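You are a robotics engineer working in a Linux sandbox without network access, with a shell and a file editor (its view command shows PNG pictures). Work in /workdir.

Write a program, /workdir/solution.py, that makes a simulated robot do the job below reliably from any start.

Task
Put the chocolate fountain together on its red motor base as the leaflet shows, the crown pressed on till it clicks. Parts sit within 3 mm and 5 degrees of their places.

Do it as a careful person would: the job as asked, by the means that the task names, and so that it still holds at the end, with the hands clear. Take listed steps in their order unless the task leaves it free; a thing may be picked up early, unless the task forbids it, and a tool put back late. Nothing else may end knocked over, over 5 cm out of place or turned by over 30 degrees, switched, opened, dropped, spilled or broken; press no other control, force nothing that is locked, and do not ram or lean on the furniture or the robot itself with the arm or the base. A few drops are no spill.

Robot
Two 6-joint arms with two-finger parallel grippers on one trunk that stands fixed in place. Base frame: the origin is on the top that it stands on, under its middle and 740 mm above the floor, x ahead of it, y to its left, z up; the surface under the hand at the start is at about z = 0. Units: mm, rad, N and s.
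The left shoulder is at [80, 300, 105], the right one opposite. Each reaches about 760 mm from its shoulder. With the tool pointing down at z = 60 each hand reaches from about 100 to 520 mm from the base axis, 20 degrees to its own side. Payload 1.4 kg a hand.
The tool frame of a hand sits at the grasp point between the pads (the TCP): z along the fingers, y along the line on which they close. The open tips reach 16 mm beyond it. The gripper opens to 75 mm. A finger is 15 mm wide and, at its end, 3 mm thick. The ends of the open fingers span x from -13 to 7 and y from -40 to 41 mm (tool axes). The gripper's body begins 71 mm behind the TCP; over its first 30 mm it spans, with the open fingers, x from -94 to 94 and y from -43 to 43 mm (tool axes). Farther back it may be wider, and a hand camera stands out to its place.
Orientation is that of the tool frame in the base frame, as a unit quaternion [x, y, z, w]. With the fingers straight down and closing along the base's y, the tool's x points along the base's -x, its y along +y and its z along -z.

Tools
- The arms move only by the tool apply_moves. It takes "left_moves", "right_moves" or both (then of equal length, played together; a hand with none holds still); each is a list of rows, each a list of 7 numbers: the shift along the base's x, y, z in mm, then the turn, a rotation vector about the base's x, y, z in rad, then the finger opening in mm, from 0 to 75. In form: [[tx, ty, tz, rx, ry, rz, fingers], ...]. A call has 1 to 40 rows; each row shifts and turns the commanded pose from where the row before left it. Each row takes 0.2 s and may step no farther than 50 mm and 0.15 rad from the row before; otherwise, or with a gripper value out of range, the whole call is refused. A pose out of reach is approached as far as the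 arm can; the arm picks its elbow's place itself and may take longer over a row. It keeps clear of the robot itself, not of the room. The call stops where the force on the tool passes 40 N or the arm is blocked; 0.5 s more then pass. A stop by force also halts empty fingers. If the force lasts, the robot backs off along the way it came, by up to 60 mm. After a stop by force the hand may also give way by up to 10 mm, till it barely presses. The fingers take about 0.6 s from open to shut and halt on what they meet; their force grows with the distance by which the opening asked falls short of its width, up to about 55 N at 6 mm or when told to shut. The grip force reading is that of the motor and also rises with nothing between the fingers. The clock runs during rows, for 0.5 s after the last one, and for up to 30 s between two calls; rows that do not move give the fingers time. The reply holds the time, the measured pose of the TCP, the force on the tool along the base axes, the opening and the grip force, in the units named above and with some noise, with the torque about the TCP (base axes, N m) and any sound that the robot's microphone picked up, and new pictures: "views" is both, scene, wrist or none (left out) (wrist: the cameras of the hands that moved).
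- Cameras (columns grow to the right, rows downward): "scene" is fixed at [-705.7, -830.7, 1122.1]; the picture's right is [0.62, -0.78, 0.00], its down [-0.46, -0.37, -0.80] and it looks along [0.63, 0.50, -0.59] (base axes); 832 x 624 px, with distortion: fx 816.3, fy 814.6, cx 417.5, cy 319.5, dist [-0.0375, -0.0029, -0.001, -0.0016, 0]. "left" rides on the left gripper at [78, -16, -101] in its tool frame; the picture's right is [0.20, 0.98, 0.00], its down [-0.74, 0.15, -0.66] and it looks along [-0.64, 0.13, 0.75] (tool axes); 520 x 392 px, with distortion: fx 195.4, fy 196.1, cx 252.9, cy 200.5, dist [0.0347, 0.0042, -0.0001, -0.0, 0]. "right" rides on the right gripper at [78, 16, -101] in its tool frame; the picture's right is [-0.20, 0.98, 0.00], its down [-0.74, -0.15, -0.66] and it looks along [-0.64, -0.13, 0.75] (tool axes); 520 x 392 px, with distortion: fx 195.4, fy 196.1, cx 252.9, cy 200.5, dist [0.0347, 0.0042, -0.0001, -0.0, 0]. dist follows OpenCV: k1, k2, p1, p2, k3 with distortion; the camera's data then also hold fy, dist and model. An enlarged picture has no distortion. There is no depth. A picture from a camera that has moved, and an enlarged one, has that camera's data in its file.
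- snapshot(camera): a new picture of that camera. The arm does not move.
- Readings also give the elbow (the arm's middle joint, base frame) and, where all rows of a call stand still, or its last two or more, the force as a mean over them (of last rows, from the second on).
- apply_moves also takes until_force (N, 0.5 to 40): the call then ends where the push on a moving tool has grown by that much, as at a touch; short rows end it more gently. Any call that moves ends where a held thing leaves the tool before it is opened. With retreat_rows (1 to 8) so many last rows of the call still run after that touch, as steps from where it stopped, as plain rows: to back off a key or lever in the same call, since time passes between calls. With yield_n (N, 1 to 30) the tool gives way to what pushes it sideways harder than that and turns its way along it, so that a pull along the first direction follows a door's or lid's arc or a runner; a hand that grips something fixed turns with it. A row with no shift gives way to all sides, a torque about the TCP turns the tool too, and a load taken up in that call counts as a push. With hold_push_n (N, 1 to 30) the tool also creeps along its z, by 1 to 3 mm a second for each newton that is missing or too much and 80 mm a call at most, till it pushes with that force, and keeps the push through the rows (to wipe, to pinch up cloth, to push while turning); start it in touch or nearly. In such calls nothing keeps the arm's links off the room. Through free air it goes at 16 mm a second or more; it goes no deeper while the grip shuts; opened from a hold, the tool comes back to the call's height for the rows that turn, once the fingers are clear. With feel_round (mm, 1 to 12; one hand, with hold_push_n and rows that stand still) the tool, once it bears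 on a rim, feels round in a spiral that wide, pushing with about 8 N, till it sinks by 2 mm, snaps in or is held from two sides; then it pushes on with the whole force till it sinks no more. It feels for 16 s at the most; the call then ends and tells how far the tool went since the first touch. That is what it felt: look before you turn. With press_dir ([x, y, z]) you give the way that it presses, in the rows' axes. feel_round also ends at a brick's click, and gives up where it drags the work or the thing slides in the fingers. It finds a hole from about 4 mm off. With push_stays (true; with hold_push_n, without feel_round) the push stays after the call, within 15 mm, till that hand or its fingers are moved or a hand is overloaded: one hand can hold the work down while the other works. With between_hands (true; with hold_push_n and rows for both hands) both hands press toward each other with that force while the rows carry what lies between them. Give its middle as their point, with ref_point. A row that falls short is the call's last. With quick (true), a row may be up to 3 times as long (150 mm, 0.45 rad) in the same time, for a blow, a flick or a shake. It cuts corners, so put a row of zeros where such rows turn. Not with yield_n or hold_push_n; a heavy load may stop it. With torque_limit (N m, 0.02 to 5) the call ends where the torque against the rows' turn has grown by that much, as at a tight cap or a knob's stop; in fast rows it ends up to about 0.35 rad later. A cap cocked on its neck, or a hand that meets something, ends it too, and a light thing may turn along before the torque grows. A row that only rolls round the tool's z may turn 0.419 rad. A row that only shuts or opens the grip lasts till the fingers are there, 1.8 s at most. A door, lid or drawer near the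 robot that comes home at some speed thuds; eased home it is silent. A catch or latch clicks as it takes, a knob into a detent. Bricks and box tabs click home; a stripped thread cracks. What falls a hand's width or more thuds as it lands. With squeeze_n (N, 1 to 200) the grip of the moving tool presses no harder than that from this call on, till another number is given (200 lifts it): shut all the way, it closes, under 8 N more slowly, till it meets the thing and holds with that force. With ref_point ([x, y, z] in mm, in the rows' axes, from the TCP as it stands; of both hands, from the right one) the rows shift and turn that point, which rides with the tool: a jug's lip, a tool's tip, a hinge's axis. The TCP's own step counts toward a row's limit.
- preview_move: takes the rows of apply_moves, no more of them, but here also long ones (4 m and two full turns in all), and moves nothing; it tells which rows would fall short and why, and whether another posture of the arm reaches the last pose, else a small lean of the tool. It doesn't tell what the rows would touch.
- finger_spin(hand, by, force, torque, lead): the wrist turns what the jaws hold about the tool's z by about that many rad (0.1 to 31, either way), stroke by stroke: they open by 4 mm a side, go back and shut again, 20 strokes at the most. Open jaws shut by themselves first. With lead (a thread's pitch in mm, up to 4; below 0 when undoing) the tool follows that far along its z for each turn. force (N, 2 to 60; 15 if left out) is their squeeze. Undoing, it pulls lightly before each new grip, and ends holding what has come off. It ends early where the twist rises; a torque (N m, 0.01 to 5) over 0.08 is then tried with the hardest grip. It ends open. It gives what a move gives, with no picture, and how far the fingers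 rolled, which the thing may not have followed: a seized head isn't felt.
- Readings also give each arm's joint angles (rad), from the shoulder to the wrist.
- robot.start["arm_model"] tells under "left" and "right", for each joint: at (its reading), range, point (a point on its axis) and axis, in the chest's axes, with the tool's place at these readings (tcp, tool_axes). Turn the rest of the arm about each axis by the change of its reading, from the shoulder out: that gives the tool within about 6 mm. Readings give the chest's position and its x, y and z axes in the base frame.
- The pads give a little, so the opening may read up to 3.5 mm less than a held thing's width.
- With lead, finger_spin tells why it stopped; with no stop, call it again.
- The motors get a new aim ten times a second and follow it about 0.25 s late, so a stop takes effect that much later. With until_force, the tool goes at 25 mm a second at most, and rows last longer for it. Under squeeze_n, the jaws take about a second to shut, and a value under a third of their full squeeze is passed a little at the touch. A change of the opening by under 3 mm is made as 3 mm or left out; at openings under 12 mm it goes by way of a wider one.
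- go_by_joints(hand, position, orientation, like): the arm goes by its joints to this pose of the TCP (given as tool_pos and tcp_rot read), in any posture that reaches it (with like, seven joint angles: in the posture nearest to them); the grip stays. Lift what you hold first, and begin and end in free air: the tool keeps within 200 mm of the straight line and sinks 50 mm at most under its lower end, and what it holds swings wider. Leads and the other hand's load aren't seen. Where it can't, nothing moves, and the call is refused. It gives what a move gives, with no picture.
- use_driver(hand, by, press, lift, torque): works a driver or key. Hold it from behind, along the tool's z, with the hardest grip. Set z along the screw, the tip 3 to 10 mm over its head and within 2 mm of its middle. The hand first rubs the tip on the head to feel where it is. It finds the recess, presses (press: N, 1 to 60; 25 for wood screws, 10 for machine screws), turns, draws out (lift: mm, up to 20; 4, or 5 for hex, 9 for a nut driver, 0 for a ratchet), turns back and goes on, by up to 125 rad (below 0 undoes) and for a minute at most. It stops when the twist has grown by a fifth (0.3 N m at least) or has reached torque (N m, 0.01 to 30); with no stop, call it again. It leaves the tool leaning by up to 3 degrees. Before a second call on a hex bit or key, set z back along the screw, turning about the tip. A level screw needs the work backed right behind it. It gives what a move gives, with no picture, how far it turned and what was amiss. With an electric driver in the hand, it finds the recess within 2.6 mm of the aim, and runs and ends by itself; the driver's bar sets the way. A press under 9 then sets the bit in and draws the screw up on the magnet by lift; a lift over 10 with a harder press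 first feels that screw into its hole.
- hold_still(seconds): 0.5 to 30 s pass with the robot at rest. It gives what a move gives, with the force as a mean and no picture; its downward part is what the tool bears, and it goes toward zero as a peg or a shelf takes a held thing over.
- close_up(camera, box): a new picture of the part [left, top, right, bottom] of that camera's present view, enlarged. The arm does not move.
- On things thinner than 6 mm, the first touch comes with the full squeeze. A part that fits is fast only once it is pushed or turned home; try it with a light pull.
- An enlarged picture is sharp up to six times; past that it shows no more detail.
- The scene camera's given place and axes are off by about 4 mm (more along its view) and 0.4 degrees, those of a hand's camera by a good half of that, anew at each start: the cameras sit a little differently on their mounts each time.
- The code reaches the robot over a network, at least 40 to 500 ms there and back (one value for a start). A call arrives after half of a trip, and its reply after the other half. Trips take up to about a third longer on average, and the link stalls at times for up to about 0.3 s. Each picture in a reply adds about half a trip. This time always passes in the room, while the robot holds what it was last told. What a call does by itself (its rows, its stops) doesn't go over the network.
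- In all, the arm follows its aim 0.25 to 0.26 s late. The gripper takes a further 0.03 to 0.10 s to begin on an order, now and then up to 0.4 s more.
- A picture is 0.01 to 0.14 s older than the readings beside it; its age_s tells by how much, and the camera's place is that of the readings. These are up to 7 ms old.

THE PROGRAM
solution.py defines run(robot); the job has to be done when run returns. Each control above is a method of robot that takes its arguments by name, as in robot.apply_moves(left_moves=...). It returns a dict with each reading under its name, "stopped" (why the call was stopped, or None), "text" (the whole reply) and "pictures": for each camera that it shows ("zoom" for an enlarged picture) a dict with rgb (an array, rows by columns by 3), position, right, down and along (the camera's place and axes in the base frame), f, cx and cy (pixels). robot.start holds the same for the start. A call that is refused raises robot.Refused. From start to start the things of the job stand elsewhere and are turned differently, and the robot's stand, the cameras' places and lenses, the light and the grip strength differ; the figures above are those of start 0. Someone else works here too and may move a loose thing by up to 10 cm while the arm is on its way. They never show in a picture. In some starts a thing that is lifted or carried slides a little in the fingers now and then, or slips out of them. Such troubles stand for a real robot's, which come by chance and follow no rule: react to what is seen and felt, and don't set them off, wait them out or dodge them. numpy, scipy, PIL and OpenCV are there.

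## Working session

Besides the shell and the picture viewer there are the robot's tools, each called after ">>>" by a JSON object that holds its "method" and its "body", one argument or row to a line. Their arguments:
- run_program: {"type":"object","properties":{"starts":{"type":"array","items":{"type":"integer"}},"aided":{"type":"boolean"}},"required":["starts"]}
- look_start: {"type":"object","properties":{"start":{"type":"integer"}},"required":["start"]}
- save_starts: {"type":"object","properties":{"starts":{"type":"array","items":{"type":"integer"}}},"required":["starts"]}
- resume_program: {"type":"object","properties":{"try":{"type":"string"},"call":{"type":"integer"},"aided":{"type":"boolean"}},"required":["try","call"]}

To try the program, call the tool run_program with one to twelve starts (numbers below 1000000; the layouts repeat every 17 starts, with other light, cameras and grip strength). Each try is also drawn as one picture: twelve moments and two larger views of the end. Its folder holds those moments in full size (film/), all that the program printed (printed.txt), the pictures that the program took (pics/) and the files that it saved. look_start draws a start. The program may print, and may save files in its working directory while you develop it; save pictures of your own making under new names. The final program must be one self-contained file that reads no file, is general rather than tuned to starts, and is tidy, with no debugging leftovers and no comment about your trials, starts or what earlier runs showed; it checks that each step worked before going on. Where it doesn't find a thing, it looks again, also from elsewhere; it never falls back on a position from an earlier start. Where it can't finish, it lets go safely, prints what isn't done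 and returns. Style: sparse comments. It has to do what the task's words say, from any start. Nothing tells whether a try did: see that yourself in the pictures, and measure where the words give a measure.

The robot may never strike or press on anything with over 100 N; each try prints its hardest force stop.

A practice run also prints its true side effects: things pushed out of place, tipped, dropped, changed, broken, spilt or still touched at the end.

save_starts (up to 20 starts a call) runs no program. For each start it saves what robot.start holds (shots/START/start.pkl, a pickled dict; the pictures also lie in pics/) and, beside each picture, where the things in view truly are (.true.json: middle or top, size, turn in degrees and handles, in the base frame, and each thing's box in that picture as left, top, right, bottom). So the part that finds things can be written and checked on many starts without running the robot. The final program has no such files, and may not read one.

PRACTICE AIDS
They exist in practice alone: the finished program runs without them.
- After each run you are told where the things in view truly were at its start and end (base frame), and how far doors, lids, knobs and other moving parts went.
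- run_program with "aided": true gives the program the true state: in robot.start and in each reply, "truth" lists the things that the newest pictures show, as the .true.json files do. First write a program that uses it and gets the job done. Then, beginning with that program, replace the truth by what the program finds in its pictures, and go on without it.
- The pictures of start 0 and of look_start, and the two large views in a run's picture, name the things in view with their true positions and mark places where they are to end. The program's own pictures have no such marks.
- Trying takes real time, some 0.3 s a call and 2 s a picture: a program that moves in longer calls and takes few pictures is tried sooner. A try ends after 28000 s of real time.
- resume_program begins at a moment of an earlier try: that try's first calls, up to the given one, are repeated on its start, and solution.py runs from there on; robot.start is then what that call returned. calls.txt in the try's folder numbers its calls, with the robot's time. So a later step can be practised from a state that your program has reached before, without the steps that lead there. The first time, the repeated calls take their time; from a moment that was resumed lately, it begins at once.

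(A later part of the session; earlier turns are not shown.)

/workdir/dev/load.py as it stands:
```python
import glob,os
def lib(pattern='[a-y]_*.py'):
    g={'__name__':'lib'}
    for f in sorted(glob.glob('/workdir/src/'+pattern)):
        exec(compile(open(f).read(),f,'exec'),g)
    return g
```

```bash
cd /workdir; cat src/d_vision.py src/e_belief.py
```

```text
class View:
    """A picture with its camera and the things that may block its sight."""
    BINS = 8

    def __init__(self, picture, blockers=()):
        self.rgb = np.asarray(picture["rgb"])
        self.eye = np.array(picture["position"], float)
        self.axes = np.array([picture[k] for k in ("right", "down", "along")], float)
        self.f = np.array([picture["f"], picture.get("fy", picture["f"])], float)
        self.centre = np.array([picture["cx"], picture["cy"]], float)
        self.dist = np.array(picture.get("dist", np.zeros(5)), float)
        self.size = np.array(self.rgb.shape[1::-1])
        self.image = (255 * (self.rgb / 255.0) ** 0.7).astype(np.float32)
        self.blockers = list(blockers)
        self.maps = {}

    def project(self, P):
        c = (P - self.eye) @ self.axes.T
        xy = np.clip(c[..., :2] / np.maximum(c[..., 2:], 1e-6), -2, 2)
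        x, y = xy[..., 0], xy[..., 1]
        k1, k2, p1, p2, k3 = self.dist
        r2 = x * x + y * y
        g = 1 + r2 * (k1 + r2 * (k2 + r2 * k3))
        uv = np.stack([x * g + 2 * p1 * x * y + p2 * (r2 + 2 * x * x), y * g + p1 * (r2 + 2 * y * y) + 2 * p2 * x * y], -1)
        return np.where(c[..., 2:] > 1, uv * self.f + self.centre, -1e4)

    def inside(self, uv, border=3):
        return ((uv > border) & (uv < self.size - 1 - border)).all(-1)

    def sees(self, P, others=()):
        seen = self.inside(self.project(P))
        for b in [*self.blockers, *others]:
            if seen.any():
                seen[seen] = ~b.blocks(P[seen], self.eye)
        return seen

    def scale(self, point):
        """Pixels per millimetre at a point."""
        return self.f[0] / max((point - self.eye) @ self.axes[2], 20)

    def sample(self, image, uv):
        flat = uv.reshape(-1, uv.shape[-2], 2).astype(np.float32)
        out = cv2.remap(image, flat[..., 0], flat[..., 1], cv2.INTER_LINEAR, borderMode=cv2.BORDER_REPLICATE)
        return out.reshape(uv.shape[:-1] + image.shape[2:])

    def edge_map(self, tolerance):
        """For each direction, how near a pixel lies to an edge of that direction, less what is usual around it."""
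        if "thin" not in self.maps:
            smooth = cv2.GaussianBlur(self.image, (0, 0), 0.8)
            gx, gy = (cv2.Sobel(smooth, -1, *d) / 8 for d in ((1, 0), (0, 1)))
            xx, xy, yy = (gx * gx).mean(2), (gx * gy).mean(2), (gy * gy).mean(2)
            angle, power = np.arctan2(2 * xy, xx - yy) / 2, np.hypot(2 * xy, xx - yy)
            grid = np.mgrid[:self.size[1], :self.size[0]][::-1].transpose(1, 2, 0)
            step = np.stack([np.cos(angle), np.sin(angle)], -1)
            ridge = power >= np.maximum(self.sample(power, grid + step), self.sample(power, grid - step))
            strength = ridge * power / (power + 16)
            self.maps["thin"] = [(strength * np.cos(angle - k * np.pi / self.BINS) ** 8).astype(np.float32)
                                 for k in range(self.BINS)]
        if tolerance not in self.maps:
            layers = []
            for thin in self.maps["thin"]:
                near = cv2.GaussianBlur(cv2.dilate(thin, np.ones((tolerance + 1,) * 2)), (0, 0), 0.4 * tolerance)
                layers.append(near - 0.7 * cv2.blur(near, (6 * tolerance + 1,) * 2))
            self.maps[tolerance] = np.array(layers)
        return self.maps[tolerance]

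    def edge_score(self, uv, normals, tolerance):
        k = np.round(np.arctan2(normals[:, 1], normals[:, 0]) * self.BINS / np.pi).astype(int) % self.BINS
        u, v = (np.clip(np.rint(uv[..., i]).astype(int), 0, self.size[i] - 1) for i in (0, 1))
        return self.edge_map(tolerance)[k, v, u] * self.inside(uv, 1)


class Outline:
    """The visible edges of some bodies in a view, and how they shift as the bodies move about a pivot."""

    def __init__(self, view, bodies, others, pivot, pitch):
        parts = [b.contour(view.eye, pitch / view.scale(b.middle)) for b in bodies]
        P, T, N = (np.vstack(a) for a in zip(*parts))
        seen = view.sees(P + 0.25 * N, [*bodies, *others])
        self.points, T = P[seen], T[seen]
        self.uv = view.project(self.points)
        slope = np.stack([(view.project(self.points + 0.01 * e) - self.uv) * 100 for e in np.eye(3)], -1)
        self.tangent = unit(apply(slope, T))
        self.normal = self.tangent[:, ::-1] * [1, -1]
        self.motion = np.concatenate([slope, np.cross((self.points - pivot)[:, None], slope)], -1)
        self.across = np.einsum("ni,nij->nj", self.normal, self.motion)

    def edges(self, view, reach):
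        """Offsets and strengths of the edges in the picture along each normal."""
        d = np.arange(-reach - 2, reach + 2.1, 0.5)
        uv = self.uv[:, None] + d[:, None] * self.normal[:, None]
        line = sum(view.sample(view.image, uv + t * self.tangent[:, None]) for t in (-1.5, 0, 1.5)) / 3
        line = cv2.GaussianBlur(line, (7, 1), 1.2)
        g = norm(line[:, 2:] - line[:, :-2], axis=2) / np.sqrt(3)
        a, b, c = g[:, :-2], g[:, 1:-1], g[:, 2:]
        offset = d[2:-2] + 0.25 * np.clip((a - c) / np.minimum(a - 2 * b + c, -1e-6), -2, 2)
        shoulder = cv2.dilate(g, np.ones((1, 9)))[:, 1:-1]
        return offset, ((b >= a) & (b > c) & (b > 0.45 * shoulder)) * b * b / (b * b + 9)


class Match:
    """Bodies fitted to a view: their twist from the guess, its information, and the share of edges found."""

    def __init__(self, guess, pivot, twist, info=None, score=0.0, count=0):
        self.guess, self.pivot, self.twist, self.info, self.score, self.count = guess, pivot, twist, info, score, count
        self.bodies = [self.carry(b) for b in guess]

    def carry(self, body):
        return body.moved(rot(self.twist[3:]), self.twist[:3], self.pivot)


def polish(view, bodies, others, pivot, prior, twist):
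    """Pulls the outline onto the nearest edges."""
    for width in (2.5, 1.5, 1.0):
        line = Outline(view, Match(bodies, pivot, twist).bodies, others, pivot + twist[:3], 3.0)
        if len(line.uv) < 12:
            return Match(bodies, pivot, twist, np.zeros((6, 6)))
        offset, strength = line.edges(view, 2 * width + 1)
        rows, step = np.arange(len(offset)), np.zeros(6)
        for _ in range(5):
            weights = strength * np.exp(-0.5 * ((offset - (line.across @ step)[:, None]) / (0.7 * width)) ** 2)
            pick = weights.argmax(1)
            weight = weights[rows, pick]
            info = line.across.T @ (weight[:, None] * line.across) * 0.5
            step = np.linalg.solve(info + prior, line.across.T @ (weight * offset[rows, pick]) * 0.5 - prior @ twist)
        twist = np.r_[twist[:3] + step[:3], rotvec(rot(step[3:]) @ rot(twist[3:]))]
    return Match(bodies, pivot, twist, info, weight.mean(), len(weight))


def fit(view, bodies, spread, others=(), pivot=None):
    """Fits bodies as one rigid thing; spread holds the doubt in their shift and their turn about the pivot."""
    pivot = bodies[0].middle if pivot is None else pivot
    cov = np.diag(np.square(spread)) if np.ndim(spread) == 1 else spread
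    prior = np.linalg.inv(cov)
    pitch = max(3.0, max(b.shape.radius * view.scale(b.middle) for b in bodies) / 9)
    line = Outline(view, bodies, others, pivot, pitch)
    if len(line.uv) < 12:
        return Match(bodies, pivot, np.zeros(6), np.zeros((6, 6)))
    extent = np.sqrt(np.einsum("ni,ij,nj->n", line.across, cov, line.across).mean())
    seeds = [np.zeros(6)]
    if extent > 1.5:
        twists = RNG.multivariate_normal(np.zeros(6), cov, 3000)
        stiffness = line.across.T @ line.across / len(line.uv)
        for tolerance in [t for t in (16, 8, 4) if t < extent / 1.5] + [2, 2]:
            uv = line.uv + (twists @ line.motion.reshape(-1, 6).T).reshape(len(twists), -1, 2)
            score = view.edge_score(uv, line.normal, tolerance).mean(1) - 0.003 * ((twists @ prior) * twists).sum(1)
            best = twists[np.argsort(-score)[:60]]
            jitter = np.linalg.inv(stiffness / (0.45 * tolerance) ** 2 + 4 * prior)
            twists = np.vstack([best, np.repeat(best, 20, 0) + RNG.multivariate_normal(np.zeros(6), jitter, 1200)])
        seeds = [best[0]]
        for t in best:
            if len(seeds) < 3 and all((t - s) @ stiffness @ (t - s) > 4 for s in seeds):
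                seeds.append(t)
        seeds.append(np.zeros(6))
    matches = [polish(view, bodies, others, pivot, prior, s) for s in seeds]
    most = max(m.count for m in matches) or 1
    best = max(matches, key=lambda m: m.score * min(1, 1.3 * m.count / most) - 0.002 * m.twist @ prior @ m.twist)
    return polish(view, bodies, others, pivot, prior, best.twist)


FINGER = np.array([(7, 0, 17), (-11, 0, 17), (7, 4, 17), (-11, 4, 17), (8, -1, -58), (8, 26, -58), (-70, -1, -58),
                   (-70, 26, -58), (8, 24, -42), (-60, 0, -35)], float)
PALM = np.array([(x, y, z) for x in (-94, 10) for y in (-46, 46) for z in (-57, -190)], float)


def hand_hulls(p, R, opening):
    fingers = [(FINGER + [0, opening / 2, 0]) * [1, s, 1] for s in (1, -1)]
    return [Hull(corners @ R.T + p) for corners in fingers + [PALM]]


class Belief:
    """One Gaussian estimate of the arms' and cameras' errors and of the parts' poses."""

    def __init__(self):
        self.x, self.P, self.slots = np.zeros(0), np.zeros((0, 0)), {}

    def add(self, key, sigmas):
        self.slots[key] = slice(len(self.x), len(self.x) + len(sigmas))
        self.x, self.P = np.r_[self.x, np.zeros(len(sigmas))], block_diag(self.P, np.diag(np.square(sigmas)))

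    def __getitem__(self, key):
        return self.x[self.slots[key]]

    def columns(self, key, block):
        J = np.zeros((len(block), len(self.x)))
        J[:, self.slots[key]] = block
        return J

    def loosen(self, key, sigmas):
        self.P[self.slots[key], self.slots[key]] += np.diag(np.square(sigmas))

    def replace(self, key, J, sigmas):
        """Makes an entry a linear function of the others, plus noise."""
        A = np.eye(len(self.x))
        A[self.slots[key]] = J
        self.P = A @ self.P @ A.T
        self.loosen(key, sigmas)

    def absorb(self, H, S, match):
        """Takes in a fit that was made with the prior S on the twist H x."""
        gain = self.P @ H.T @ np.linalg.inv(S)
        self.x += gain @ match.twist
        self.P -= gain @ (S - np.linalg.inv(match.info + np.linalg.inv(S))) @ gain.T
        self.P = (self.P + self.P.T) / 2


class Rider:
    """Something with an uncertain pose that stands still or rides on a hand."""

    def __init__(self, belief, name, sigmas, pivot, hand=None):
        self.belief, self.name, self.pivot, self.hand = belief, name, pivot, hand
        belief.add(name, sigmas)

    def carrier(self):
        return self.hand.pose() if self.hand else (np.zeros(3), np.eye(3))

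    def correction(self):
        error = self.belief[self.name]
        E = rot(error[3:])
        return E, self.pivot + error[:3] - E @ self.pivot

    def jacobian(self):
        p, R = self.carrier()
        pivot = p + R @ (self.pivot + self.belief[self.name][:3])
        J = self.belief.columns(self.name, shifted(-pivot) @ block_diag(R, R))
        return J + self.hand.jacobian() if self.hand else J


class Part(Rider):
    """A part of the fountain; its freedom says how it can move where it is."""
    STANDING = (1, 1, 0, 0, 0, 0)
    LYING = (1, 1, 0, 0, 0, 0.012)
    STACKED = (0.6, 0.6, 1, 0.008, 0.008, 0)
    HELD = (1, 0.5, 1, 0.01, 0.025, 0.01)

    def __init__(self, belief, name):
        super().__init__(belief, name, np.zeros(6), np.zeros(3))
        self.guess, self.freedom = None, np.zeros(6)

    def put(self, body, freedom, doubt, on=None, hand=None):
        """Starts a new estimate: on the table, tied to another rider, or in a hand (then in tool axes)."""
        self.freedom = np.array(freedom)
        sigmas = doubt * self.freedom + ([0.2] * 3 + [0.001] * 3)
        pivot = np.zeros(3) if hand else body.foot
        self.belief.replace(self.name, shifted(pivot) @ on.jacobian() if on else 0, sigmas)
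        self.belief[self.name][:] = 0
        self.guess, self.pivot, self.hand = body, pivot, hand

    def loosen(self, doubt):
        self.belief.loosen(self.name, doubt * self.freedom)

    @property
    def local(self):
        return self.guess.moved(*self.correction())

    @property
    def body(self):
        p, R = self.carrier()
        return self.local.moved(R, p)


class Camera(Rider):
    def __init__(self, belief, name, picture, hand=None):
        self.lens = View(picture)
        p, R = hand.chain.forward(hand.q) if hand else (np.zeros(3), np.eye(3))
        self.axes = rot(rotvec(self.lens.axes.T)).T @ R
        sigmas = [1.6] * 3 + [0.004] * 3 if hand else [4] * 3 + [0.006] * 3
        super().__init__(belief, name, sigmas, (self.lens.eye - p) @ R, hand)

    def aim(self, view=None):
        """Gives a view the camera's present pose."""
        view = view or self.lens
        (p, R), (E, t) = self.carrier(), self.correction()
        view.eye, view.axes = R @ (E @ self.pivot + t) + p, self.axes @ (R @ E).T
        return view

    def read(self, picture):
        """The view in a picture; its camera data are also the finest reading of the arm."""
        view = View(picture)
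        if self.hand:
            R = rot(rotvec(view.axes.T @ self.axes))
            self.hand.note(view.eye - R @ self.pivot, R)
        return self.aim(view)
```

```bash
cd /workdir; cat src/f_arm.py src/g_plan.py
```

```text
HAND_BALLS = np.array([(x, y, -72, 17) for x in (-80, -44, -8) for y in (-30, 0, 30)]
                      + [(-44, 0, z, 33) for z in (-105, -135, -166)] + [(x, 0, -118, 12) for x in (0, 22, 44)], float)
FINGER_BALLS = np.array([(-2, 2, 10, 6), (-6, 4, -4, 10), (-6, 8, -24, 13), (-28, 7, -20, 11), (-7, 12, -46, 14),
                         (-34, 12, -42, 14), (-60, 12, -45, 14), (-82, 12, -55, 12)], float)
LINK_BALLS = [(0, 0, 48), (0, 0.33, 42), (0, 0.66, 42), (1, 0, 55), (1, 0.25, 48), (1, 0.5, 38), (1, 0.75, 38),
              (2, 0, 42), (2, 0.5, 40), (2, 1, 36)]


class Arm:
    """One arm: what its readings mean in truth, and how to steer its sticky joints."""
    SLOP = np.array([2.5, 1.5, 1.5, 2, 2, 3]) / 1000
    FRICTION = np.array([6, 10, 11, 11, 8, 7]) / 1000

    def __init__(self, robot, side, belief):
        self.robot, self.side, self.belief = robot, side, belief
        self.chain = Chain(robot.start["arm_model"][side])
        self.lag = np.outer([-1, 1], self.FRICTION)
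        self.load, self.camera, self.q = None, None, None
        belief.add((side, "offset"), [0.015, 0.02, 0.025, 0.055, 0.04, 0.06])
        belief.add((side, "sag"), [0, 0.03, 0.04, 0.06, 0.04, 0])
        belief.add((side, "slop"), self.SLOP)
        belief.add((side, "mount"), [11, 5, 5, 0.005, 0.012, 0.001])
        self.read(robot.start)
        self.command, self.width = self.q, self.opening

    def read(self, reply):
        self.note(np.array(reply[self.side + "_tool_pos"]), Rotation.from_quat(reply[self.side + "_tcp_rot"]).as_matrix())
        self.opening, self.force = reply[self.side + "_opening"], np.array(reply[self.side + "_wrist_force"])
        self.reply = reply

    def note(self, p, R):
        q = self.chain.inverse(p, R)[0]
        if self.q is not None:
            self.travelled(np.abs(q - self.q))
        self.q = q

    def travelled(self, way):
        """The gears' play is new after a move, and the model of the arm is a little less sure."""
        keep, key = np.exp(-np.maximum(way - 0.0015, 0) / 0.01), (self.side, "slop")
        self.belief[key][:] *= keep
        self.belief.replace(key, self.belief.columns(key, np.diag(keep)), self.SLOP * np.sqrt(1 - keep ** 2))
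        self.belief.loosen((self.side, "offset"), 0.0012 * np.sqrt(way))

    def error(self, q):
        offset, sag, slop = (self.belief[self.side, key] for key in ("offset", "sag", "slop"))
        return offset + slop + sag * self.chain.screws(q)[1]

    def mount(self):
        error = self.belief[self.side, "mount"]
        E = rot(error[3:])
        return E, self.chain.foot + error[:3] - E @ self.chain.foot

    def links(self, q):
        (E, t), (*points, R) = self.mount(), self.chain.links(q + self.error(q))
        return [p @ E.T + t for p in points] + [E @ R]

    def pose(self, q=None):
        return self.links(self.q if q is None else q)[-2:]

    def jacobian(self):
        screws, lever = self.chain.screws(self.q + self.error(self.q))
        blocks = dict(offset=screws.T, slop=screws.T, sag=screws.T * lever, mount=shifted(-self.chain.foot))
        return sum(self.belief.columns((self.side, key), block) for key, block in blocks.items())

    def solve(self, p, R):
        """The readings at which the tool truly has a pose, and their room to the limits."""
        E, t = self.mount()
        q, room = self.chain.inverse((p - t) @ E, E.T @ R)
        q = q - self.error(q - self.error(q))
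        return q, np.minimum(room + 0.04, np.minimum(q - self.chain.low, self.chain.high - q).min(-1))

    def balls(self, q, opening, load=None):
        """Centres and radii of balls that cover the arm's links, then its hand and the load (in tool axes)."""
        *joints, p, R = self.links(q)
        local = [HAND_BALLS, [(*(self.camera.pivot + [6, 0, -8]), 17)]]
        local += [(FINGER_BALLS + [0, opening / 2, 0, 0]) * [1, s, 1, 1] for s in (1, -1)]
        if load is not None:
            local.append(np.insert(load.cloud(25), 3, 3, axis=1))
        local = np.vstack(local)
        links = np.stack([joints[i] + t * (joints[i + 1] - joints[i]) for i, t, _ in LINK_BALLS], -2)
        hand = p[..., None, :] + local[:, :3] @ np.swapaxes(R, -1, -2)
        return np.concatenate([links, hand], -2), np.r_[[b[2] for b in LINK_BALLS], local[:, 3]]

    def blockers(self, q=None):
        q = self.q if q is None else q
        centres, radii = self.balls(q, self.opening)
        n = len(LINK_BALLS) + len(HAND_BALLS)
        used = np.r_[:len(LINK_BALLS), n - 3:n + 1]
        return hand_hulls(*self.pose(q), self.opening) + [Balls(centres[used], radii[used])]

    def play(self, commands, **options):
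        """Sends joint commands as rows; returns why it was stopped, if so."""
        for i in range(0, len(commands), 40):
            P, R = self.chain.forward(np.vstack([self.command, commands[i:i + 40]]))
            rows = np.c_[np.diff(P, axis=0), rotvec(R[1:] @ R[:-1].transpose(0, 2, 1)), np.full(len(P) - 1, self.width)]
            reply = self.robot.apply_moves(**{self.side + "_moves": rows.tolist()}, **options)
            self.read(reply)
            if reply["stopped"]:
                self.command = self.q
                return reply["stopped"]
            self.command = commands[i:i + 40][-1]
        return None

    def follow(self, path, free=True):
        """Goes along a path of readings, leading each joint by its friction; in free air it learns that lead."""
        steps = np.diff(np.vstack([self.q, path]), axis=0)
        way = np.abs(steps).sum(0)
        up = 0.5 + 0.5 * np.sign(steps) * (way > 0.0012)
        stopped = self.play(path + self.lag[0] * (1 - up) + self.lag[1] * up)
        if free and not stopped:
            miss = path[-1] - self.q
            gain = np.where(np.abs(miss) > 0.008, 0.6, 0.25)
            self.lag += gain * miss * np.array([1 - 0.3 * up[-1], 0.7 + 0.3 * up[-1]])
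        return stopped

    def sweep(self, *postures, pace=1.0):
        """Readings row by row along straight lines in joint space, eased at both ends."""
        path = []
        for a, b in zip((self.q,) + postures, postures):
            line = np.linspace(a, b, 12)
            P, R = self.chain.forward(line)
            turn = norm(rotvec(R[1:] @ R[:-1].transpose(0, 2, 1)), axis=1).max()
            n = int(11 * max(norm(np.diff(P, axis=0), axis=1).max() / 24, turn / 0.07) / pace) + 1
            path.append(a + np.outer(0.5 - 0.5 * np.cos(np.pi * np.arange(1, n + 1) / n), b - a))
        return np.vstack(path)

    def glide(self, p, R, stride=8.0, free=True):
        """Takes the tool along a straight line to a pose."""
        p0, R0 = self.pose()
        turn = rotvec(R @ R0.T)
        t = np.linspace(0, 1, int(max(norm(p - p0) / stride, norm(turn) / 0.04)) + 2)[1:, None]
        path, room = self.solve(p0 + t * (p - p0), rot(t * turn) @ R0)
        if room.min() < -0.02 or np.abs(np.diff(np.vstack([self.q, path]), axis=0)).max() > 0.3:
            raise Trouble("the hand cannot go that way")
        return self.follow(path, free)

    def fingers(self, width, **options):
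        self.width = width
        self.play(np.array([self.command] * 2), **options)


MAST = Balls(np.r_[[[0, 0, 20], [0, 0, 70]], np.linspace([-5, 0, 115], [-175, 0, 580], 16), [[-165, 0, 640], [-135, 0, 710]]],
             np.r_[52, 45, [26] * 16, 40, 75])
TIP = np.array([7.0, 0, 16])
SHAFT_PAD = np.array([-2.0, 0, 9])


class Step:
    """How a part is held and put on. Heights are those of its foot above its support's foot; at each gate's
    height an edge has to be passed with no more sideways error than the gate allows."""

    def __init__(self, support, hover, gates, seat, grip, width, tilts, mouth=0.0, slack=2.0):
        self.support, self.hover, self.gates, self.seat = support, hover, gates, seat
        self.grip, self.width, self.open, self.tilts = grip, width, min(width + 25, 75), tilts
        self.mouth, self.slack = mouth, slack


STEPS = {
    "basin": Step("base", 112, [(101, 2.5), (88, 0.8)], 68, 6, 25.6, (30, 20, 38)),
    "tower": Step("basin", 46, [(33, 3), (19.1, 0.7)], 2.1, 72, 44, (42, 50, 58)),
    "large": Step("tower", 164, [(135.5, 2.5), (105.2, 1.5), (75.2, 0.5)], 43.2, 23, 50, (48, 44, 54), 18.5, 5),
    "medium": Step("tower", 164, [(135.5, 1.5), (105.2, 0.5)], 75.2, 23, 45, (42, 48, 35, 54), 18.5),
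    "small": Step("tower", 164, [(135.5, 0.5)], 105.2, 23, 40, (42, 48, 35, 54), 18.5),
    "auger": Step("tower", 166, [(154, 1.0), (31, 1.0)], 18, 148, 12, (80, 90, 73, 100, 110), slack=6),
    "crown": Step("tower", 188, [(168, 0.8), (154, 0.5)], 144.4, 5, 40, (42, 48, 35)),
}


def held(name, tilt):
    """A part in tool axes as it is meant to sit in the fingers."""
    axis = np.array([-np.sin(tilt), 0, -np.cos(tilt)])
    return Body(name, (SHAFT_PAD if name == "auger" else TIP) - STEPS[name].grip * axis, axis)


def pose_for(load, foot, axis, R):
    """The tool pose nearest the axes R that gives a load this foot and axis."""
    R = rot(swing(R @ load.axis, axis)) @ R
    return foot - R @ load.foot, R


def grasps(body, tilt):
    """Tool poses that take a part with this angle between its axis and the fingers."""
    if abs(body.axis[2]) > 0.7:
        R = hand_rotation(np.arange(36) * np.pi / 18, tilt)
    else:
        R = about(body.axis, rad([0, -12, 12])) @ hand_rotation(bearing(body.axis), tilt - np.pi / 2)
    return pose_for(held(body.name, tilt), body.foot, body.axis, R)


class Space:
    """What an arm has to keep clear of."""

    def __init__(self, arm, points, balls):
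        self.arm, self.tree = arm, KDTree(np.vstack(points))
        self.centres, self.radii = np.vstack([c for c, _ in balls]), np.concatenate([r for _, r in balls])

    def gap(self, q, opening, load=None):
        """The least distance from the arm at these readings to anything else, up to 40 mm."""
        C, r = self.arm.balls(q, opening, load)
        gap = np.minimum(self.tree.query(C, distance_upper_bound=95)[0] - r, 40)
        n = len(LINK_BALLS)
        rigid = n + len(HAND_BALLS) + 1
        gap[..., :3] = 40
        gap[..., :rigid] = np.minimum(gap[..., :rigid], C[..., :rigid, 2] - r[:rigid] + 6)
        gap[..., rigid:] = np.minimum(gap[..., rigid:], C[..., rigid:, 2] - r[rigid:] + 18)
        squares = (C * C).sum(-1)[..., None] - 2 * C @ self.centres.T + (self.centres ** 2).sum(1)
        gap = np.minimum(gap, (np.sqrt(np.maximum(squares, 0)) - self.radii).min(-1) - r - 8)
        own = np.concatenate([C[..., :4, :], np.broadcast_to(self.arm.chain.foot + 40 * UP, C[..., :1, :].shape)], -2)
        apart = norm(C[..., n:, None, :] - own[..., None, :, :], axis=-1).min(-1) - r[n:] - 52
        return np.minimum(gap.min(-1), apart.min(-1))

    def merit(self, p, R, opening, load=None):
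        """How good each row of poses is to pass through; below zero it won't do."""
        q, room = self.arm.solve(p, np.broadcast_to(R, p.shape + (3,)))
        room = room.min(-1)
        merit = np.full(len(q), -9.0)
        ok = room > 0.05
        if ok.any():
            gap = self.gap(q[ok], opening, load).min(-1)
            ease = 1 - 0.25 * np.abs(q[ok, :, 4]).max(-1) - 0.06 * np.abs(q[ok, :, 5]).max(-1)
            merit[ok] = np.minimum((gap - 3) / 25, 1) * np.minimum(room[ok] / 0.22, 1) * ease
        return merit

    def route(self, goal, opening, load=None):
        """Postures on a free way to the goal, or None."""
        arm, start = self.arm, self.arm.q
        tilts = [np.arccos(np.clip(-arm.pose(q)[1][2, 2], -1, 1)) for q in (start, goal)]
        yaw, out, z = combinations(np.linspace(start[0], goal[0], 3), [170, 270, 370], [170, 260, 340, 420])
        tilt = np.maximum(np.mean(tilts), (z - 110) / 300)
        vias, room = arm.solve(arm.chain.foot + out[:, None] * polar(yaw) + np.outer(z, UP), hand_rotation(yaw, tilt))
        lifted = [arm.solve(p + np.outer([50, 100, 160], UP), np.array([R] * 3)) for p, R in map(arm.pose, (start, goal))]
        vias, room = (np.concatenate(a) for a in zip((vias, room), *lifted))
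        vias = vias[room > 0.05]
        nodes = np.vstack([start, goal, vias[self.gap(vias, opening, load) > 12]])
        for clearance in (24, 14, 6):
            way = self.search(nodes, clearance, opening, load)
            if way:
                return nodes[way[1:]]
        return None

    def search(self, nodes, clearance, opening, load):
        """The shortest chain of free straight moves from the first posture to the second."""
        ends = self.gap(nodes, opening, load) - 3
        cost = norm((nodes[:, None] - nodes) * [1.5, 1.5, 1.2, 0.8, 0.6, 0.3], axis=-1) + 0.15
        checked = set()
        for _ in range(200):
            total, previous = dijkstra(cost, indices=0, return_predecessors=True)
            if not np.isfinite(total[1]):
                break
            way = [1]
            while way[0]:
                way.insert(0, previous[way[0]])
            for i, j in set(zip(way, way[1:])) - checked:
                checked.add((i, j))
                t = np.linspace(0, 1, int(cost[i, j] * 22) + 3)
                rise = 3 * clearance * cost[i, j]
                need = np.minimum(clearance, np.minimum(ends[i] + rise * t, ends[j] + rise * (1 - t)))
                if (self.gap(nodes[i] + np.outer(t, nodes[j] - nodes[i]), opening, load) < need).any():
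                    cost[i, j] = 0
                    break
            else:
                return way
        return None
```

```bash
cd /workdir; cat src/h_bench.py src/k_job.py
```

```text
class Bench:
    """The robot, the parts and what else stands on the table, as far as the cameras tell."""

    def __init__(self, robot):
        self.robot, self.belief = robot, Belief()
        pictures = robot.start["pictures"]
        self.arms = [Arm(robot, side, self.belief) for side in ("left", "right")]
        for arm in self.arms:
            arm.camera = Camera(self.belief, arm.side, pictures[arm.side], arm)
        self.scene = Camera(self.belief, "scene", pictures["scene"])
        self.parts = {name: Part(self.belief, name) for name in SHAPES}
        self.stack = [self.parts["base"]]
        self.clutter = np.zeros((0, 3))

    def other(self, arm):
        return self.arms[arm is self.arms[0]]

    def known(self, but=()):
        return [part for part in self.parts.values() if part.guess and part not in but]

    def settle(self, camera, view=None):
        """Brings a view up to date with the estimate."""
        view = camera.aim(view)
        view.blockers = [MAST] + [b for arm in self.arms for b in arm.blockers()]
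        return view

    def picture(self, camera, points=None, border=0.0):
        """A new view, enlarged on the points if any are given."""
        if points is None:
            return self.settle(camera, camera.read(self.robot.snapshot(camera=camera.name)["pictures"][camera.name]))
        lens = camera.aim()
        uv = lens.project(points)
        uv = uv[lens.inside(uv, 0)]
        if not len(uv):
            return None
        low, high = uv.min(0), uv.max(0)
        share = ((high - low + 2 * border * lens.scale(points.mean(0)) + 8) / lens.size).max()
        half = np.clip(share, 1 / 6, 1) * lens.size / 2
        centre = np.clip((low + high) / 2, half, lens.size - half)
        box = [int(round(v)) for v in (*(centre - half), *(centre + half))]
        return self.settle(camera, camera.read(self.robot.close_up(camera=camera.name, box=box)["pictures"]["zoom"]))

    def doubt(self, camera, part):
        """How a part's pose before a camera depends on the estimate, and its covariance."""
        middle = part.body.middle
        H = shifted(middle) @ (part.jacobian() - camera.jacobian())
        sight = middle - camera.aim().eye
        noise = block_diag(0.1 ** 2 * np.eye(3) + 0.003 ** 2 * np.outer(sight, sight), 0.004 ** 2 * np.eye(3))
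        return H, H @ self.belief.P @ H.T + noise

    def measure(self, camera, view, part, doubts=(0, 2.5, 7)):
        """Fits a part to a view, allowing for ever larger moves of it; returns None where it is hidden."""
        self.settle(camera, view)
        others, before = [p.body for p in self.known([part])], self.belief.P
        good = GOOD_FIT.get(part.name, 0.55)
        best = None
        for doubt in doubts:
            self.belief.P = before.copy()
            part.loosen(doubt)
            H, S = self.doubt(camera, part)
            match = fit(view, [part.body], S, others)
            if match.count < 30:
                break
            strain = match.twist @ np.linalg.solve(S, match.twist)
            merit = match.score - 0.004 * strain - 0.01 * doubt
            if best is None or merit > best[0]:
                best = merit, match, H, S, self.belief.P
            if match.score > good + 0.1 and strain < 16:
                break
        self.belief.P = before
        if best is None:
            return None
        _, match, H, S, P = best
        if match.score < good:
            return False
        self.belief.P = P
        self.belief.absorb(H, S, match)
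        return True

    def look(self, camera, *parts):
        """Takes a picture of some parts and measures each."""
        points = np.vstack([part.body.cloud(25) for part in parts])
        border = 3 + 3 * max(np.sqrt(np.diag(self.doubt(camera, part)[1])[:3].max()) for part in parts)
        view = self.picture(camera, points, border)
        return [view and self.measure(camera, view, part) for part in parts]

    def space(self, arm, but=(), hollow=None, postures=None):
        """The obstacles for an arm, less some parts and a column round a point."""
        other = self.other(arm)
        points = [part.body.cloud(9) for part in self.known(but) if not part.hand]
        if hollow is not None:
            points = [P[norm(level(P - hollow), axis=1) > 45] for P in points]
        balls = [other.balls(q, other.width, other.load and other.load.local) for q in postures or [other.q]]
        return Space(arm, [self.clutter, *points], [(MAST.centres, MAST.radii), *balls])


GOOD_FIT = {"auger": 0.42}


class Job(Bench):
    SQUEEZE = 30
    APPROACH = np.array([95.0, 45, 0])

    def travel(self, arm, goal):
        route = self.space(arm).route(goal, arm.width, arm.load and arm.load.local)
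        if route is None:
            raise Trouble("there is no free way for the %s arm" % arm.side)
        if arm.follow(arm.sweep(*route, pace=0.7 if arm.load else 1.0)):
            raise Trouble("the %s arm was stopped on its way" % arm.side)

    def park(self, arm):
        outward = np.sign(arm.chain.foot[1])
        yaw, out = combinations(outward * np.array([0.7, 0.2, 1.2, -0.3]), [190, 250])
        p, R = arm.chain.foot + out[:, None] * polar(yaw) + 300 * UP, hand_rotation(yaw, 0.65)
        merit = self.space(arm).merit(p[:, None], R[:, None], arm.width)
        i = np.argmax(merit - 0.02 * np.arange(len(p)))
        goal = arm.solve(p[i], R[i])[0]
        if np.abs(goal - arm.q).max() > 0.05:
            self.travel(arm, goal)

    def best_grasp(self, arm, body, tilt, space):
        P, R = grasps(body, tilt)
        line = np.concatenate([P[:, None] - self.APPROACH[:, None] * R[:, None, :, 2], P[:, None] + 50 * UP], 1)
        merit = space.merit(line, R[:, None], STEPS[body.name].open)
        i = merit.argmax()
        return merit[i], R[i]

    def best_placing(self, arm, load, space):
        step = STEPS[load.name]
        support = self.parts[step.support].body
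        tilt = np.arccos(-load.axis[2])
        P, R = pose_for(load, support.foot, UP, hand_rotation(np.arange(36) * np.pi / 18, tilt))
        line = P[:, None] + np.outer(np.linspace(step.hover + 12, step.seat, 3), UP)
        line = np.concatenate([line, line[:, -1:] - 55 * R[:, None, :, 2]], 1)
        merit = space.merit(line, R[:, None], step.open)
        i = merit.argmax()
        return merit[i], R[i], line[i]

    def plan(self, part):
        """The arm and finger tilt that suit both taking a part and putting it on, or None."""
        options = []
        for arm in self.arms:
            near = self.space(arm, [part])
            far = self.space(arm, [part], self.stack[0].body.foot)
            for rank, tilt in enumerate(rad(STEPS[part.name].tilts)):
                taking = self.best_grasp(arm, part.body, tilt, near)[0]
                placing = self.best_placing(arm, held(part.name, tilt), far)[0]
                if min(taking, placing) > 0.1:
                    options.append((taking * placing * 0.9 ** rank, arm, tilt))
        return max(options, key=lambda option: option[0])[1:] if options else None

    def watch(self, worker, postures, target):
        """Brings the free hand to where its camera sees a place from another side than the working hand's."""
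        arm = self.other(worker)
        heading, distance, dip = combinations(np.arange(24) * np.pi / 12, [225, 270, 330, 400, 480], rad([12, 25, 40]))
        eyes = target - distance[:, None] * (polar(heading) * np.cos(dip)[:, None] - np.outer(np.sin(dip), UP))
        R = hand_rotation(heading, rad(73) - dip)
        P = eyes - R @ arm.camera.pivot
        merit = self.space(arm, postures=list(postures)).merit(P[:, None], R[:, None], 75)
        own = bearing(-worker.pose(postures[0])[1][:, 1]) + np.pi / 2
        merit *= (0.3 + np.abs(np.sin(heading - own))) * (225 / distance) ** 0.7 * np.cos(dip)
        points = target + np.array([25 * polar(a) + z * UP for a in (0.0, 2.1, 4.2) for z in (-40, -15, 10)])
        blockers = [MAST, *worker.blockers(postures[1])]
        for i in np.flatnonzero(merit > 0):
            merit[i] *= 1 - np.any([b.blocks(points, eyes[i]) for b in blockers], 0).mean()
        for i in np.argsort(-merit)[:4]:
            if merit[i] > 0.03:
                arm.width = 75
                try:
                    self.travel(arm, arm.solve(P[i], R[i])[0])
                    return [arm.camera]
                except Trouble:
                    continue
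        return []

    def take(self, arm, part, tilt):
        step, load = STEPS[part.name], held(part.name, tilt)
        merit, R = self.best_grasp(arm, part.body, tilt, self.space(arm, [part]))
        arm.width = step.open

        def goal(back):
            body = part.body
            p, axes = pose_for(load, body.foot, body.axis, R)
            return p - back * axes[:, 2], axes

        self.travel(arm, arm.solve(*goal(self.APPROACH[0]))[0])
        for back in (self.APPROACH[1], 15, 0, 0, 0, 0, 0):
            part.loosen(0.5)
            if not self.look(arm.camera, part)[0] and back > 0:
                raise Lost(part)
            miss = goal(0)[0] - arm.pose()[0]
            if norm(level(miss)) < 1.8 and abs(miss[2]) < 1.3:
                break
            if arm.glide(*goal(back), free=back > 0):
                raise Trouble("the hand met something on its way to the %s" % part.name)
        p, R = arm.pose()
        local = part.body.moved(R.T, -R.T @ p)
        arm.fingers(0, squeeze_n=self.SQUEEZE)
        if abs(arm.opening - step.width + 1) > 4:
            raise Trouble("the fingers did not close on the %s" % part.name)
        pinch, axis = local.at(step.grip) * [1, 0, 1], unit(local.axis * [1, 0, 1])
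        part.put(Body(part.name, pinch - step.grip * axis, axis), Part.HELD, 1.5, hand=arm)
        arm.load = part
        self.weigh(arm)
        for height in (20, 50):
            if arm.glide(p + height * UP, R):
                raise Trouble("the %s could not be lifted" % part.name)
        self.look(arm.camera, part)

    def weigh(self, arm):
        self.belief.loosen((arm.side, "sag"), [0, 0.008, 0.01, 0.015, 0.01, 0])

    def offset(self, part):
        """A part's height on its support, and its sideways error and lean where it goes in."""
        step = STEPS[part.name]
        body, support = part.body, self.parts[step.support].body
        height = (body.foot - support.foot) @ support.axis
        return height, level(body.at(step.mouth) - support.at(height + step.mouth)), norm(body.axis - support.axis)

    def put_on(self, arm, part):
        step = STEPS[part.name]
        support = self.parts[step.support]
        merit, R, line = self.best_placing(arm, part.local, self.space(arm, [part], self.stack[0].body.foot))
        if merit <= 0:
            raise Trouble("the %s cannot be brought over the fountain" % part.name)
        postures = arm.solve(line, np.array([R] * len(line)))[0]
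        self.travel(arm, postures[0])
        cameras = self.watch(arm, postures, support.body.at(step.gates[0][0] + step.mouth))
        cameras += [arm.camera, self.scene]

        def goal(height):
            body = support.body
            return pose_for(part.local, body.at(height + step.mouth) - step.mouth * UP, UP, R)

        def observe(cameras):
            part.loosen(0.3)
            support.loosen(0.3)
            seen = np.array([self.look(camera, support, part) for camera in cameras])
            return (seen == True).any(0)

        observe(cameras)
        arm.glide(*goal(step.hover))
        pushed, tries = 0, 0
        for _ in range(45):
            observe(cameras[:2])
            height, error, lean = self.offset(part)
            gates = [gate for gate in step.gates if gate[0] - 2.5 < height]
            if not gates:
                if height < step.seat + step.slack:
                    break
                target = max(step.seat - 1, height - 30)
            elif height > gates[0][0] + 7:
                target, pushed = max(gates[0][0] + 3, height - 30), 0
            elif pushed == 1:
                target, pushed = gates[0][0] - 6, 2
            elif pushed == 0 and norm(error) < gates[0][1] * (1 + 0.15 * tries) and lean < 0.025:
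                target, pushed, tries = gates[0][0] - 6, 1, 0
            else:
                target, pushed, tries = gates[0][0] + 3, 0, tries + 1
            self.trace(part, height, error, lean, target)
            if arm.glide(*goal(target), stride=5, free=bool(gates) and target > gates[0][0]):
                raise Trouble("the %s struck something" % part.name)
        else:
            raise Trouble("the %s would not go on" % part.name)
        self.trace(part, height, error, lean, 0)
        return cameras

    def let_go(self, arm, on):
        part = arm.load
        body = part.body
        part.put(body, Part.STACKED, 3, on=on)
        arm.load = None
        arm.fingers(STEPS[part.name].open)
        self.weigh(arm)
        p, R = arm.pose()
        arm.glide(p - 55 * R[:, 2], R, free=False)

    def install(self, part):
        step = STEPS[part.name]
        arm, tilt = self.plan(part)
        self.take(arm, part, tilt)
        cameras = self.put_on(arm, part)
        self.let_go(arm, self.parts[step.support])
        for camera in cameras:
            self.look(camera, self.parts[step.support], part)
        self.trace(part, *self.offset(part), -1)
        self.stack.append(part)
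        for each in (arm, self.other(arm)):
            self.park(each)

    def trace(self, *a):
        pass
```

```bash
cd /workdir; cat dev/build.py dev/wrap.py dev/devlog.py dev/show.py dev/fake.py dev/dry.py dev/cfg.json
```

```text
import glob,sys
src=''.join(open(f).read().rstrip('\n')+'\n\n\n' for f in sorted(glob.glob('/workdir/src/[a-z]_*.py'))).rstrip('\n')+'\n'
open('/workdir/dev/built.py','w').write(src)
if len(sys.argv)>1 and sys.argv[1]=='final': open('/workdir/solution.py','w').write(src)
else: open('/workdir/solution.py','w').write(open('/workdir/dev/wrap.py').read())
import sys,os,pickle,time,json,glob
sys.path.insert(0,'/workdir/dev')
import built as B
from built import *
import devlog
def run(robot):
    devlog.main(robot)
import sys,os,pickle,time,json,glob,traceback,copy
import built as B
from built import *
np.set_printoptions(precision=1,suppress=True,linewidth=170)
NAMES={'fountain motor base':'base','fountain basin':'basin','fountain tower':'tower','large fountain tier':'large','medium fountain tier':'medium','small fountain tier':'small','fountain auger':'auger','fountain crown':'crown'}
CFG=json.load(open('/workdir/dev/cfg.json'))
F=open('log.txt','w',buffering=1)
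def log(*a): print(*a,file=F)
class Proxy:
    def __init__(s,robot): s.__dict__.update(r=robot,n=0,start=robot.start,truth={})
    def __getattr__(s,k):
        f=getattr(s.r,k)
        if k=='Refused': return f
        def g(**kw):
            s.n+=1;r=f(**kw)
            if r.get('stopped'): log('   STOP',s.n,r['stopped'])
            for l in r['text'].split('\n'):
                if 'sound' in l or 'hear' in l: log('   SOUND',s.n,l)
            for t in r.get('truth') or []:
                if t['name'] in NAMES: s.truth[NAMES[t['name']]]=t
            return r
        return g
ST={'k':0,'fits':[]}
_fit=B.fit
def fit2(view,bodies,S,others=(),pivot=None):
    m=_fit(view,bodies,S,others,pivot);ST['fits'].append((m,S));return m
B.fit=fit2
_measure=B.Bench.measure
def measure(self,camera,view,part,*a,**k):
    ST['fits']=[];ok=_measure(self,camera,view,part,*a,**k)
    if not hasattr(view,'id'): ST['k']+=1;view.id=ST['k'];view.im=view.rgb.copy()
    log('      pic%d call%d %s %s %s'%(view.id,self.robot.n,camera.name,part.name,ok),' | '.join('%.2f n%d s%.0f %s'%(m.score,m.count,m.twist@np.linalg.solve(S,m.twist),m.twist[:3]) for m,S in ST['fits']))
    self.settle(camera,view)
    L=Outline(view,[part.body],[p.body for p in self.known([part])],np.zeros(3),5.)
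    for u in L.uv: cv2.circle(view.im,tuple(np.rint(u*16).astype(int)),12,(0,255,0) if ok else (255,0,255),-1,cv2.LINE_AA,4)
    os.makedirs('v',exist_ok=True);im=view.im.copy();cv2.putText(im,'%d %s'%(view.id,camera.name),(5,18),0,.6,(255,255,0),2);cv2.imwrite('v/%03d.jpg'%view.id,im[...,::-1])
    return ok
B.Bench.measure=measure
def trace(self,part,height,error,lean,target):
    a=part.hand;t=self.robot.truth.get(part.name)
    log('  %s call%d h %.1f err %s lean %.1f -> %.1f'%(part.name,self.robot.n,height,error[:2],np.degrees(lean),target),*(('F',a.force,'lag',1e3*(a.command-a.q),'grip %.1f'%a.opening) if a else ()),*((t['foot_top_z'],t['tilt']) if t else ()))
B.Job.trace=trace
def wrap(cls,name):
    f=getattr(cls,name)
    def g(self,*a,**k):
        d=lambda x: getattr(x,'side',None) or getattr(x,'name',None) or (round(float(x),2) if isinstance(x,float) else '')
        log(name,*[d(x) for x in a],'call',self.robot.n,'t%.0f'%(time.time()-T0));return f(self,*a,**k)
    setattr(cls,name,g)
T0=time.time()
for n in CFG.get('wrap',[]):
    if hasattr(B.Job,n): wrap(B.Job,n)
def save(job,tag):
    r=job.robot;job.robot=None
    for a in job.arms: a.robot=None;a.reply=None
    pickle.dump((job,r.n),open('state_%s.pkl'%tag,'wb'));job.robot=r
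    for a in job.arms: a.robot=r
    log('SAVED',tag,'call',r.n)
def main(robot):
    robot=Proxy(robot)
    if CFG.get('resume'):
        job,robot.n=pickle.load(open('/workdir/runs/'+CFG['resume'],'rb'));job.robot=robot
        for a in job.arms: a.robot=robot
    else:
        job=Job(robot)
        import fake
        for n,b in fake.truth_bodies(robot.start['truth']).items():
            job.parts[n].put(Body(n,b.foot+UP*.9*(n=='basin'),b.axis),Part.LYING if n=='auger' else Part.STANDING,1.5)
        job.clutter=fake.clutter_from_truth(robot.start['truth'])
        for a in job.arms: job.park(a)
        for p in job.known(): job.look(job.scene,p)
    try:
        for n in STEPS:
            if job.parts[n] in job.stack: continue
            save(job,n)
            job.install(job.parts[n])
            if n==CFG.get('last'): break
    except Exception as e:
        log(traceback.format_exc());print('FAILED',repr(e))
import sys,glob
sys.path.insert(0,'/workdir')
from mont import mont
d=sorted(glob.glob('/workdir/runs/%s*'%sys.argv[1]))[0];ids=[int(a) for a in sys.argv[2:]]
mont(['%s/v/%03d.jpg'%(d,i) for i in ids],'/workdir/pics/a.png',min(len(ids),4 if len(ids)>6 else 3),480 if len(ids)>6 else 520)
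from util import *
def clutter_from_truth(T):
    out=[]
    for t in T:
        if t['name'] in NAMES: continue
        c=np.array(t['centre']);s=np.array(t['size'])
        g=np.array(combinations(*[np.linspace(-v/2,v/2,int(v/12)+2) for v in s])).T
        if 'leaflet' in t['name']: g=g[g[:,1]+s[1]/2>=(g[:,2]+s[2]/2)*.55]
        out.append(g@about(UP,rad(t['yaw'])).T+c)
    return np.vstack(out)
def truth_of(st):
    T={}
    for f in __import__('glob').glob(f'/workdir/shots/{st%17}/pics/*.true.json'):
        d=json.load(open(f));d=d if isinstance(d,list) else d.get('things',d)
        for t in d: T[t['name']+str(t['centre'])]=t
    return list(T.values())
def init_truth(job,T):
    for n,b in truth_bodies(T).items():
        if n=='basin': b.foot[2]=.9
        job.parts[n].put(b,G['Part'].LYING if n=='auger' else G['Part'].STANDING,1.5)
    job.clutter=clutter_from_truth(T)
class Fake:
    def __init__(s,st): s.start=pickle.load(open(f'/workdir/shots/{st}/start.pkl','rb'))
def nofollow(self,path,free=True): self.q=path[-1];self.command=self.q
if __name__=='__main__':
  Arm.follow=nofollow
  for st in range(17):
    job=Job(Fake(st));init_truth(job,truth_of(st));t0=time.time();out=[]
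    try:
      for a in job.arms: job.park(a)
    except Trouble as e: out.append(str(e))
    for n,step in STEPS.items():
        part=job.parts[n]
        if not part.guess: out.append(n+':?');continue
        pl=job.plan(part)
        if pl:
            arm,tilt=pl;m1=job.best_grasp(arm,part.body,tilt,job.space(arm,[part]))[0];m2,R,line=job.best_placing(arm,held(n,tilt),job.space(arm,[part],job.stack[0].body.foot))
            out.append('%s:%s%d(%.1f,%.1f)'%(n,arm.side[0],np.degrees(tilt)+.5,m1,m2))
        else: out.append(n+':NONE')
        part.put(Body(n,job.parts[step.support].body.at(step.seat)),Part.STACKED,1)
    print(st,' '.join(out),'%.0fs'%(time.time()-t0))
from fake import *
import traceback
def fingers(self,width,**k):
    self.width=width;self.opening=width or self.job.taking
Arm.follow=nofollow;Arm.fingers=fingers
Bench.look=lambda self,cam,*parts:[True]*len(parts)
_take=Job.take
def take(self,arm,part,tilt):
    self.taking=STEPS[part.name].width-1;self.out.append('%s:%s%d'%(part.name,arm.side[0],np.degrees(tilt)+.5));_take(self,arm,part,tilt)
Job.take=take
_watch=Job.watch
def watch(self,w,p,t):
    c=_watch(self,w,p,t);self.out[-1]+='/%d'%norm(c[0].aim().eye-t) if c else '/-';return c
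Job.watch=watch
def make(st):
    job=Job(Fake(st));init_truth(job,truth_of(st));job.out=[]
    if not job.parts['crown'].guess: job.parts['crown'].put(Body('crown',[400,-290,0]),Part.STANDING,1)
    if not job.parts['medium'].guess: job.parts['medium'].put(Body('medium',[198,-225,0]),Part.STANDING,1)
    for a in job.arms: a.job=job
    return job
if __name__=='__main__':
  for st in [int(a) for a in sys.argv[1:]] or range(17):
    job=make(st);t0=time.time()
    try:
        for a in job.arms: job.park(a)
        for n in STEPS: job.install(job.parts[n])
    except Exception as e:
        job.out.append(repr(e)+' '+'>'.join(f.name for f in traceback.extract_tb(e.__traceback__)[1:]))
    print(st,' '.join(job.out),'%.0fs'%(time.time()-t0))
{"wrap":["install","take","put_on","let_go","watch"]}
```

```bash
cd /workdir; python dev/build.py; cat dev/util.py; ls runs; ls shots/3 shots/3/pics
```

```text
import sys,pickle,json,time
sys.path.insert(0,'/workdir');sys.path.insert(0,'/workdir/dev')
from load import lib
from mont import mont
G=lib()
globals().update({k:v for k,v in G.items() if k[:2]!='__'})
from PIL import Image
np.set_printoptions(precision=2,suppress=True,linewidth=170)
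NAMES={'fountain motor base':'base','fountain basin':'basin','fountain tower':'tower','large fountain tier':'large','medium fountain tier':'medium','small fountain tier':'small','fountain auger':'auger','fountain crown':'crown'}
def truth_bodies(T):
    out={}
    for t in T:
        if t['name'] in NAMES:
            n=NAMES[t['name']];c=np.array(t['centre'])
            if n=='auger' and t['tilt']>80:
                y=rad(t['yaw']);a=np.array([np.sin(y),-np.cos(y),0]);out[n]=Body(n,c-80*a,a)
            else: out[n]=Body(n,[c[0],c[1],t['foot_top_z'][0]])
    return out
def pose(r,s): return np.array(r[s+'_tool_pos']),Rotation.from_quat(r[s+'_tcp_rot']).as_matrix()
def draw(view,bodies,others=(),z=2,im=None,col=(0,255,0),pitch=3.):
    if im is None: im=cv2.resize(view.rgb,None,fx=z,fy=z,interpolation=cv2.INTER_CUBIC)
    L=Outline(view,bodies,others,np.zeros(3),pitch)
    for u in L.uv: cv2.circle(im,tuple(np.rint(((u+.5)*z-.5)*16).astype(int)),14,col,-1,cv2.LINE_AA,4)
    return im
002_start0
003_start3
004_start13
004_start14
004_start3
005_start3
006_start14
006_start3
006_start7
007_start11
007_start13
007_start14
007_start16
007_start2
007_start5
008_start0
008_start7
009_start0
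009_start7
010_start0
011_start0
011_start7
012_start3
013_start3
shots/3:
pics
start.pkl

shots/3/pics:
000_left.json
000_left.png
000_left.true.json
000_right.json
000_right.png
000_right.true.json
000_scene.json
000_scene.png
000_scene.true.json
```

>>> {"method": "run_program", "body": {
  "starts": [3],
  "aided": true
}}

```text
start 3: the program ran to its end; ended at 32 s after 23 calls; force stops 0; side effects: none; picture: runs/014_start3/film.png
truly, at the start (base frame, mm): fountain motor base middle [211.0, 12.0, 51.0], turned 1.0 degrees; fountain basin middle [227.0, 270.0, 19.0], turned -90.0 degrees; fountain tower middle [413.0, -91.0, 77.0], turned -48.0 degrees; large fountain tier middle [159.0, -162.0, 17.0], turned -151.0 degrees; medium fountain tier middle [291.0, -350.0, 17.0], turned 37.0 degrees; small fountain tier middle [507.0, -297.0, 17.0], turned -107.0 degrees; fountain auger middle [441.0, 290.0, 11.0], turned -11.0 degrees; fountain crown middle [408.0, -361.0, 10.0], turned -14.0 degrees; black filter foam middle [425.0, -485.0, 45.0], turned -90.0 degrees; filter grid middle [285.0, -466.0, 50.0], turned -90.0 degrees; filter grid middle [285.0, -511.0, 50.0], turned -90.0 degrees; drip stand middle [285.0, -515.0, 13.0], turned -90.0 degrees; blue filter foam middle [425.0, -575.0, 45.0], turned -90.0 degrees; filter impeller middle [285.0, -559.0, 27.0], turned -90.0 degrees; chocolate fountain leaflet middle [622.0, 50.0, 133.0], turned -86.0 degrees; carbon cartridge middle [425.0, -660.0, 45.0], turned -90.0 degrees
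truly, at the end (base frame, mm): fountain motor base middle [211.0, 12.0, 51.0], turned 1.0 degrees; fountain basin middle [257.0, 258.0, 19.0], turned -104.0 degrees; fountain tower middle [413.0, -91.0, 77.0], turned -48.0 degrees; large fountain tier middle [159.0, -162.0, 17.0], turned -151.0 degrees; medium fountain tier middle [291.0, -350.0, 17.0], turned 37.0 degrees; small fountain tier middle [507.0, -297.0, 17.0], turned -107.0 degrees; fountain auger middle [441.0, 290.0, 11.0], turned -11.0 degrees; fountain crown middle [408.0, -361.0, 10.0], turned -14.0 degrees; filter grid middle [285.0, -466.0, 50.0], turned -90.0 degrees; filter grid middle [285.0, -511.0, 50.0], turned -90.0 degrees; filter impeller middle [285.0, -559.0, 27.0], turned -90.0 degrees; drip stand middle [285.0, -515.0, 13.0], turned -90.0 degrees; black filter foam middle [425.0, -485.0, 45.0], turned -90.0 degrees; blue filter foam middle [425.0, -575.0, 45.0], turned -90.0 degrees; carbon cartridge middle [425.0, -660.0, 45.0], turned -90.0 degrees; chocolate fountain leaflet middle [622.0, 50.0, 133.0], turned -86.0 degrees
FAILED Trouble('the left arm was stopped on its way')
```

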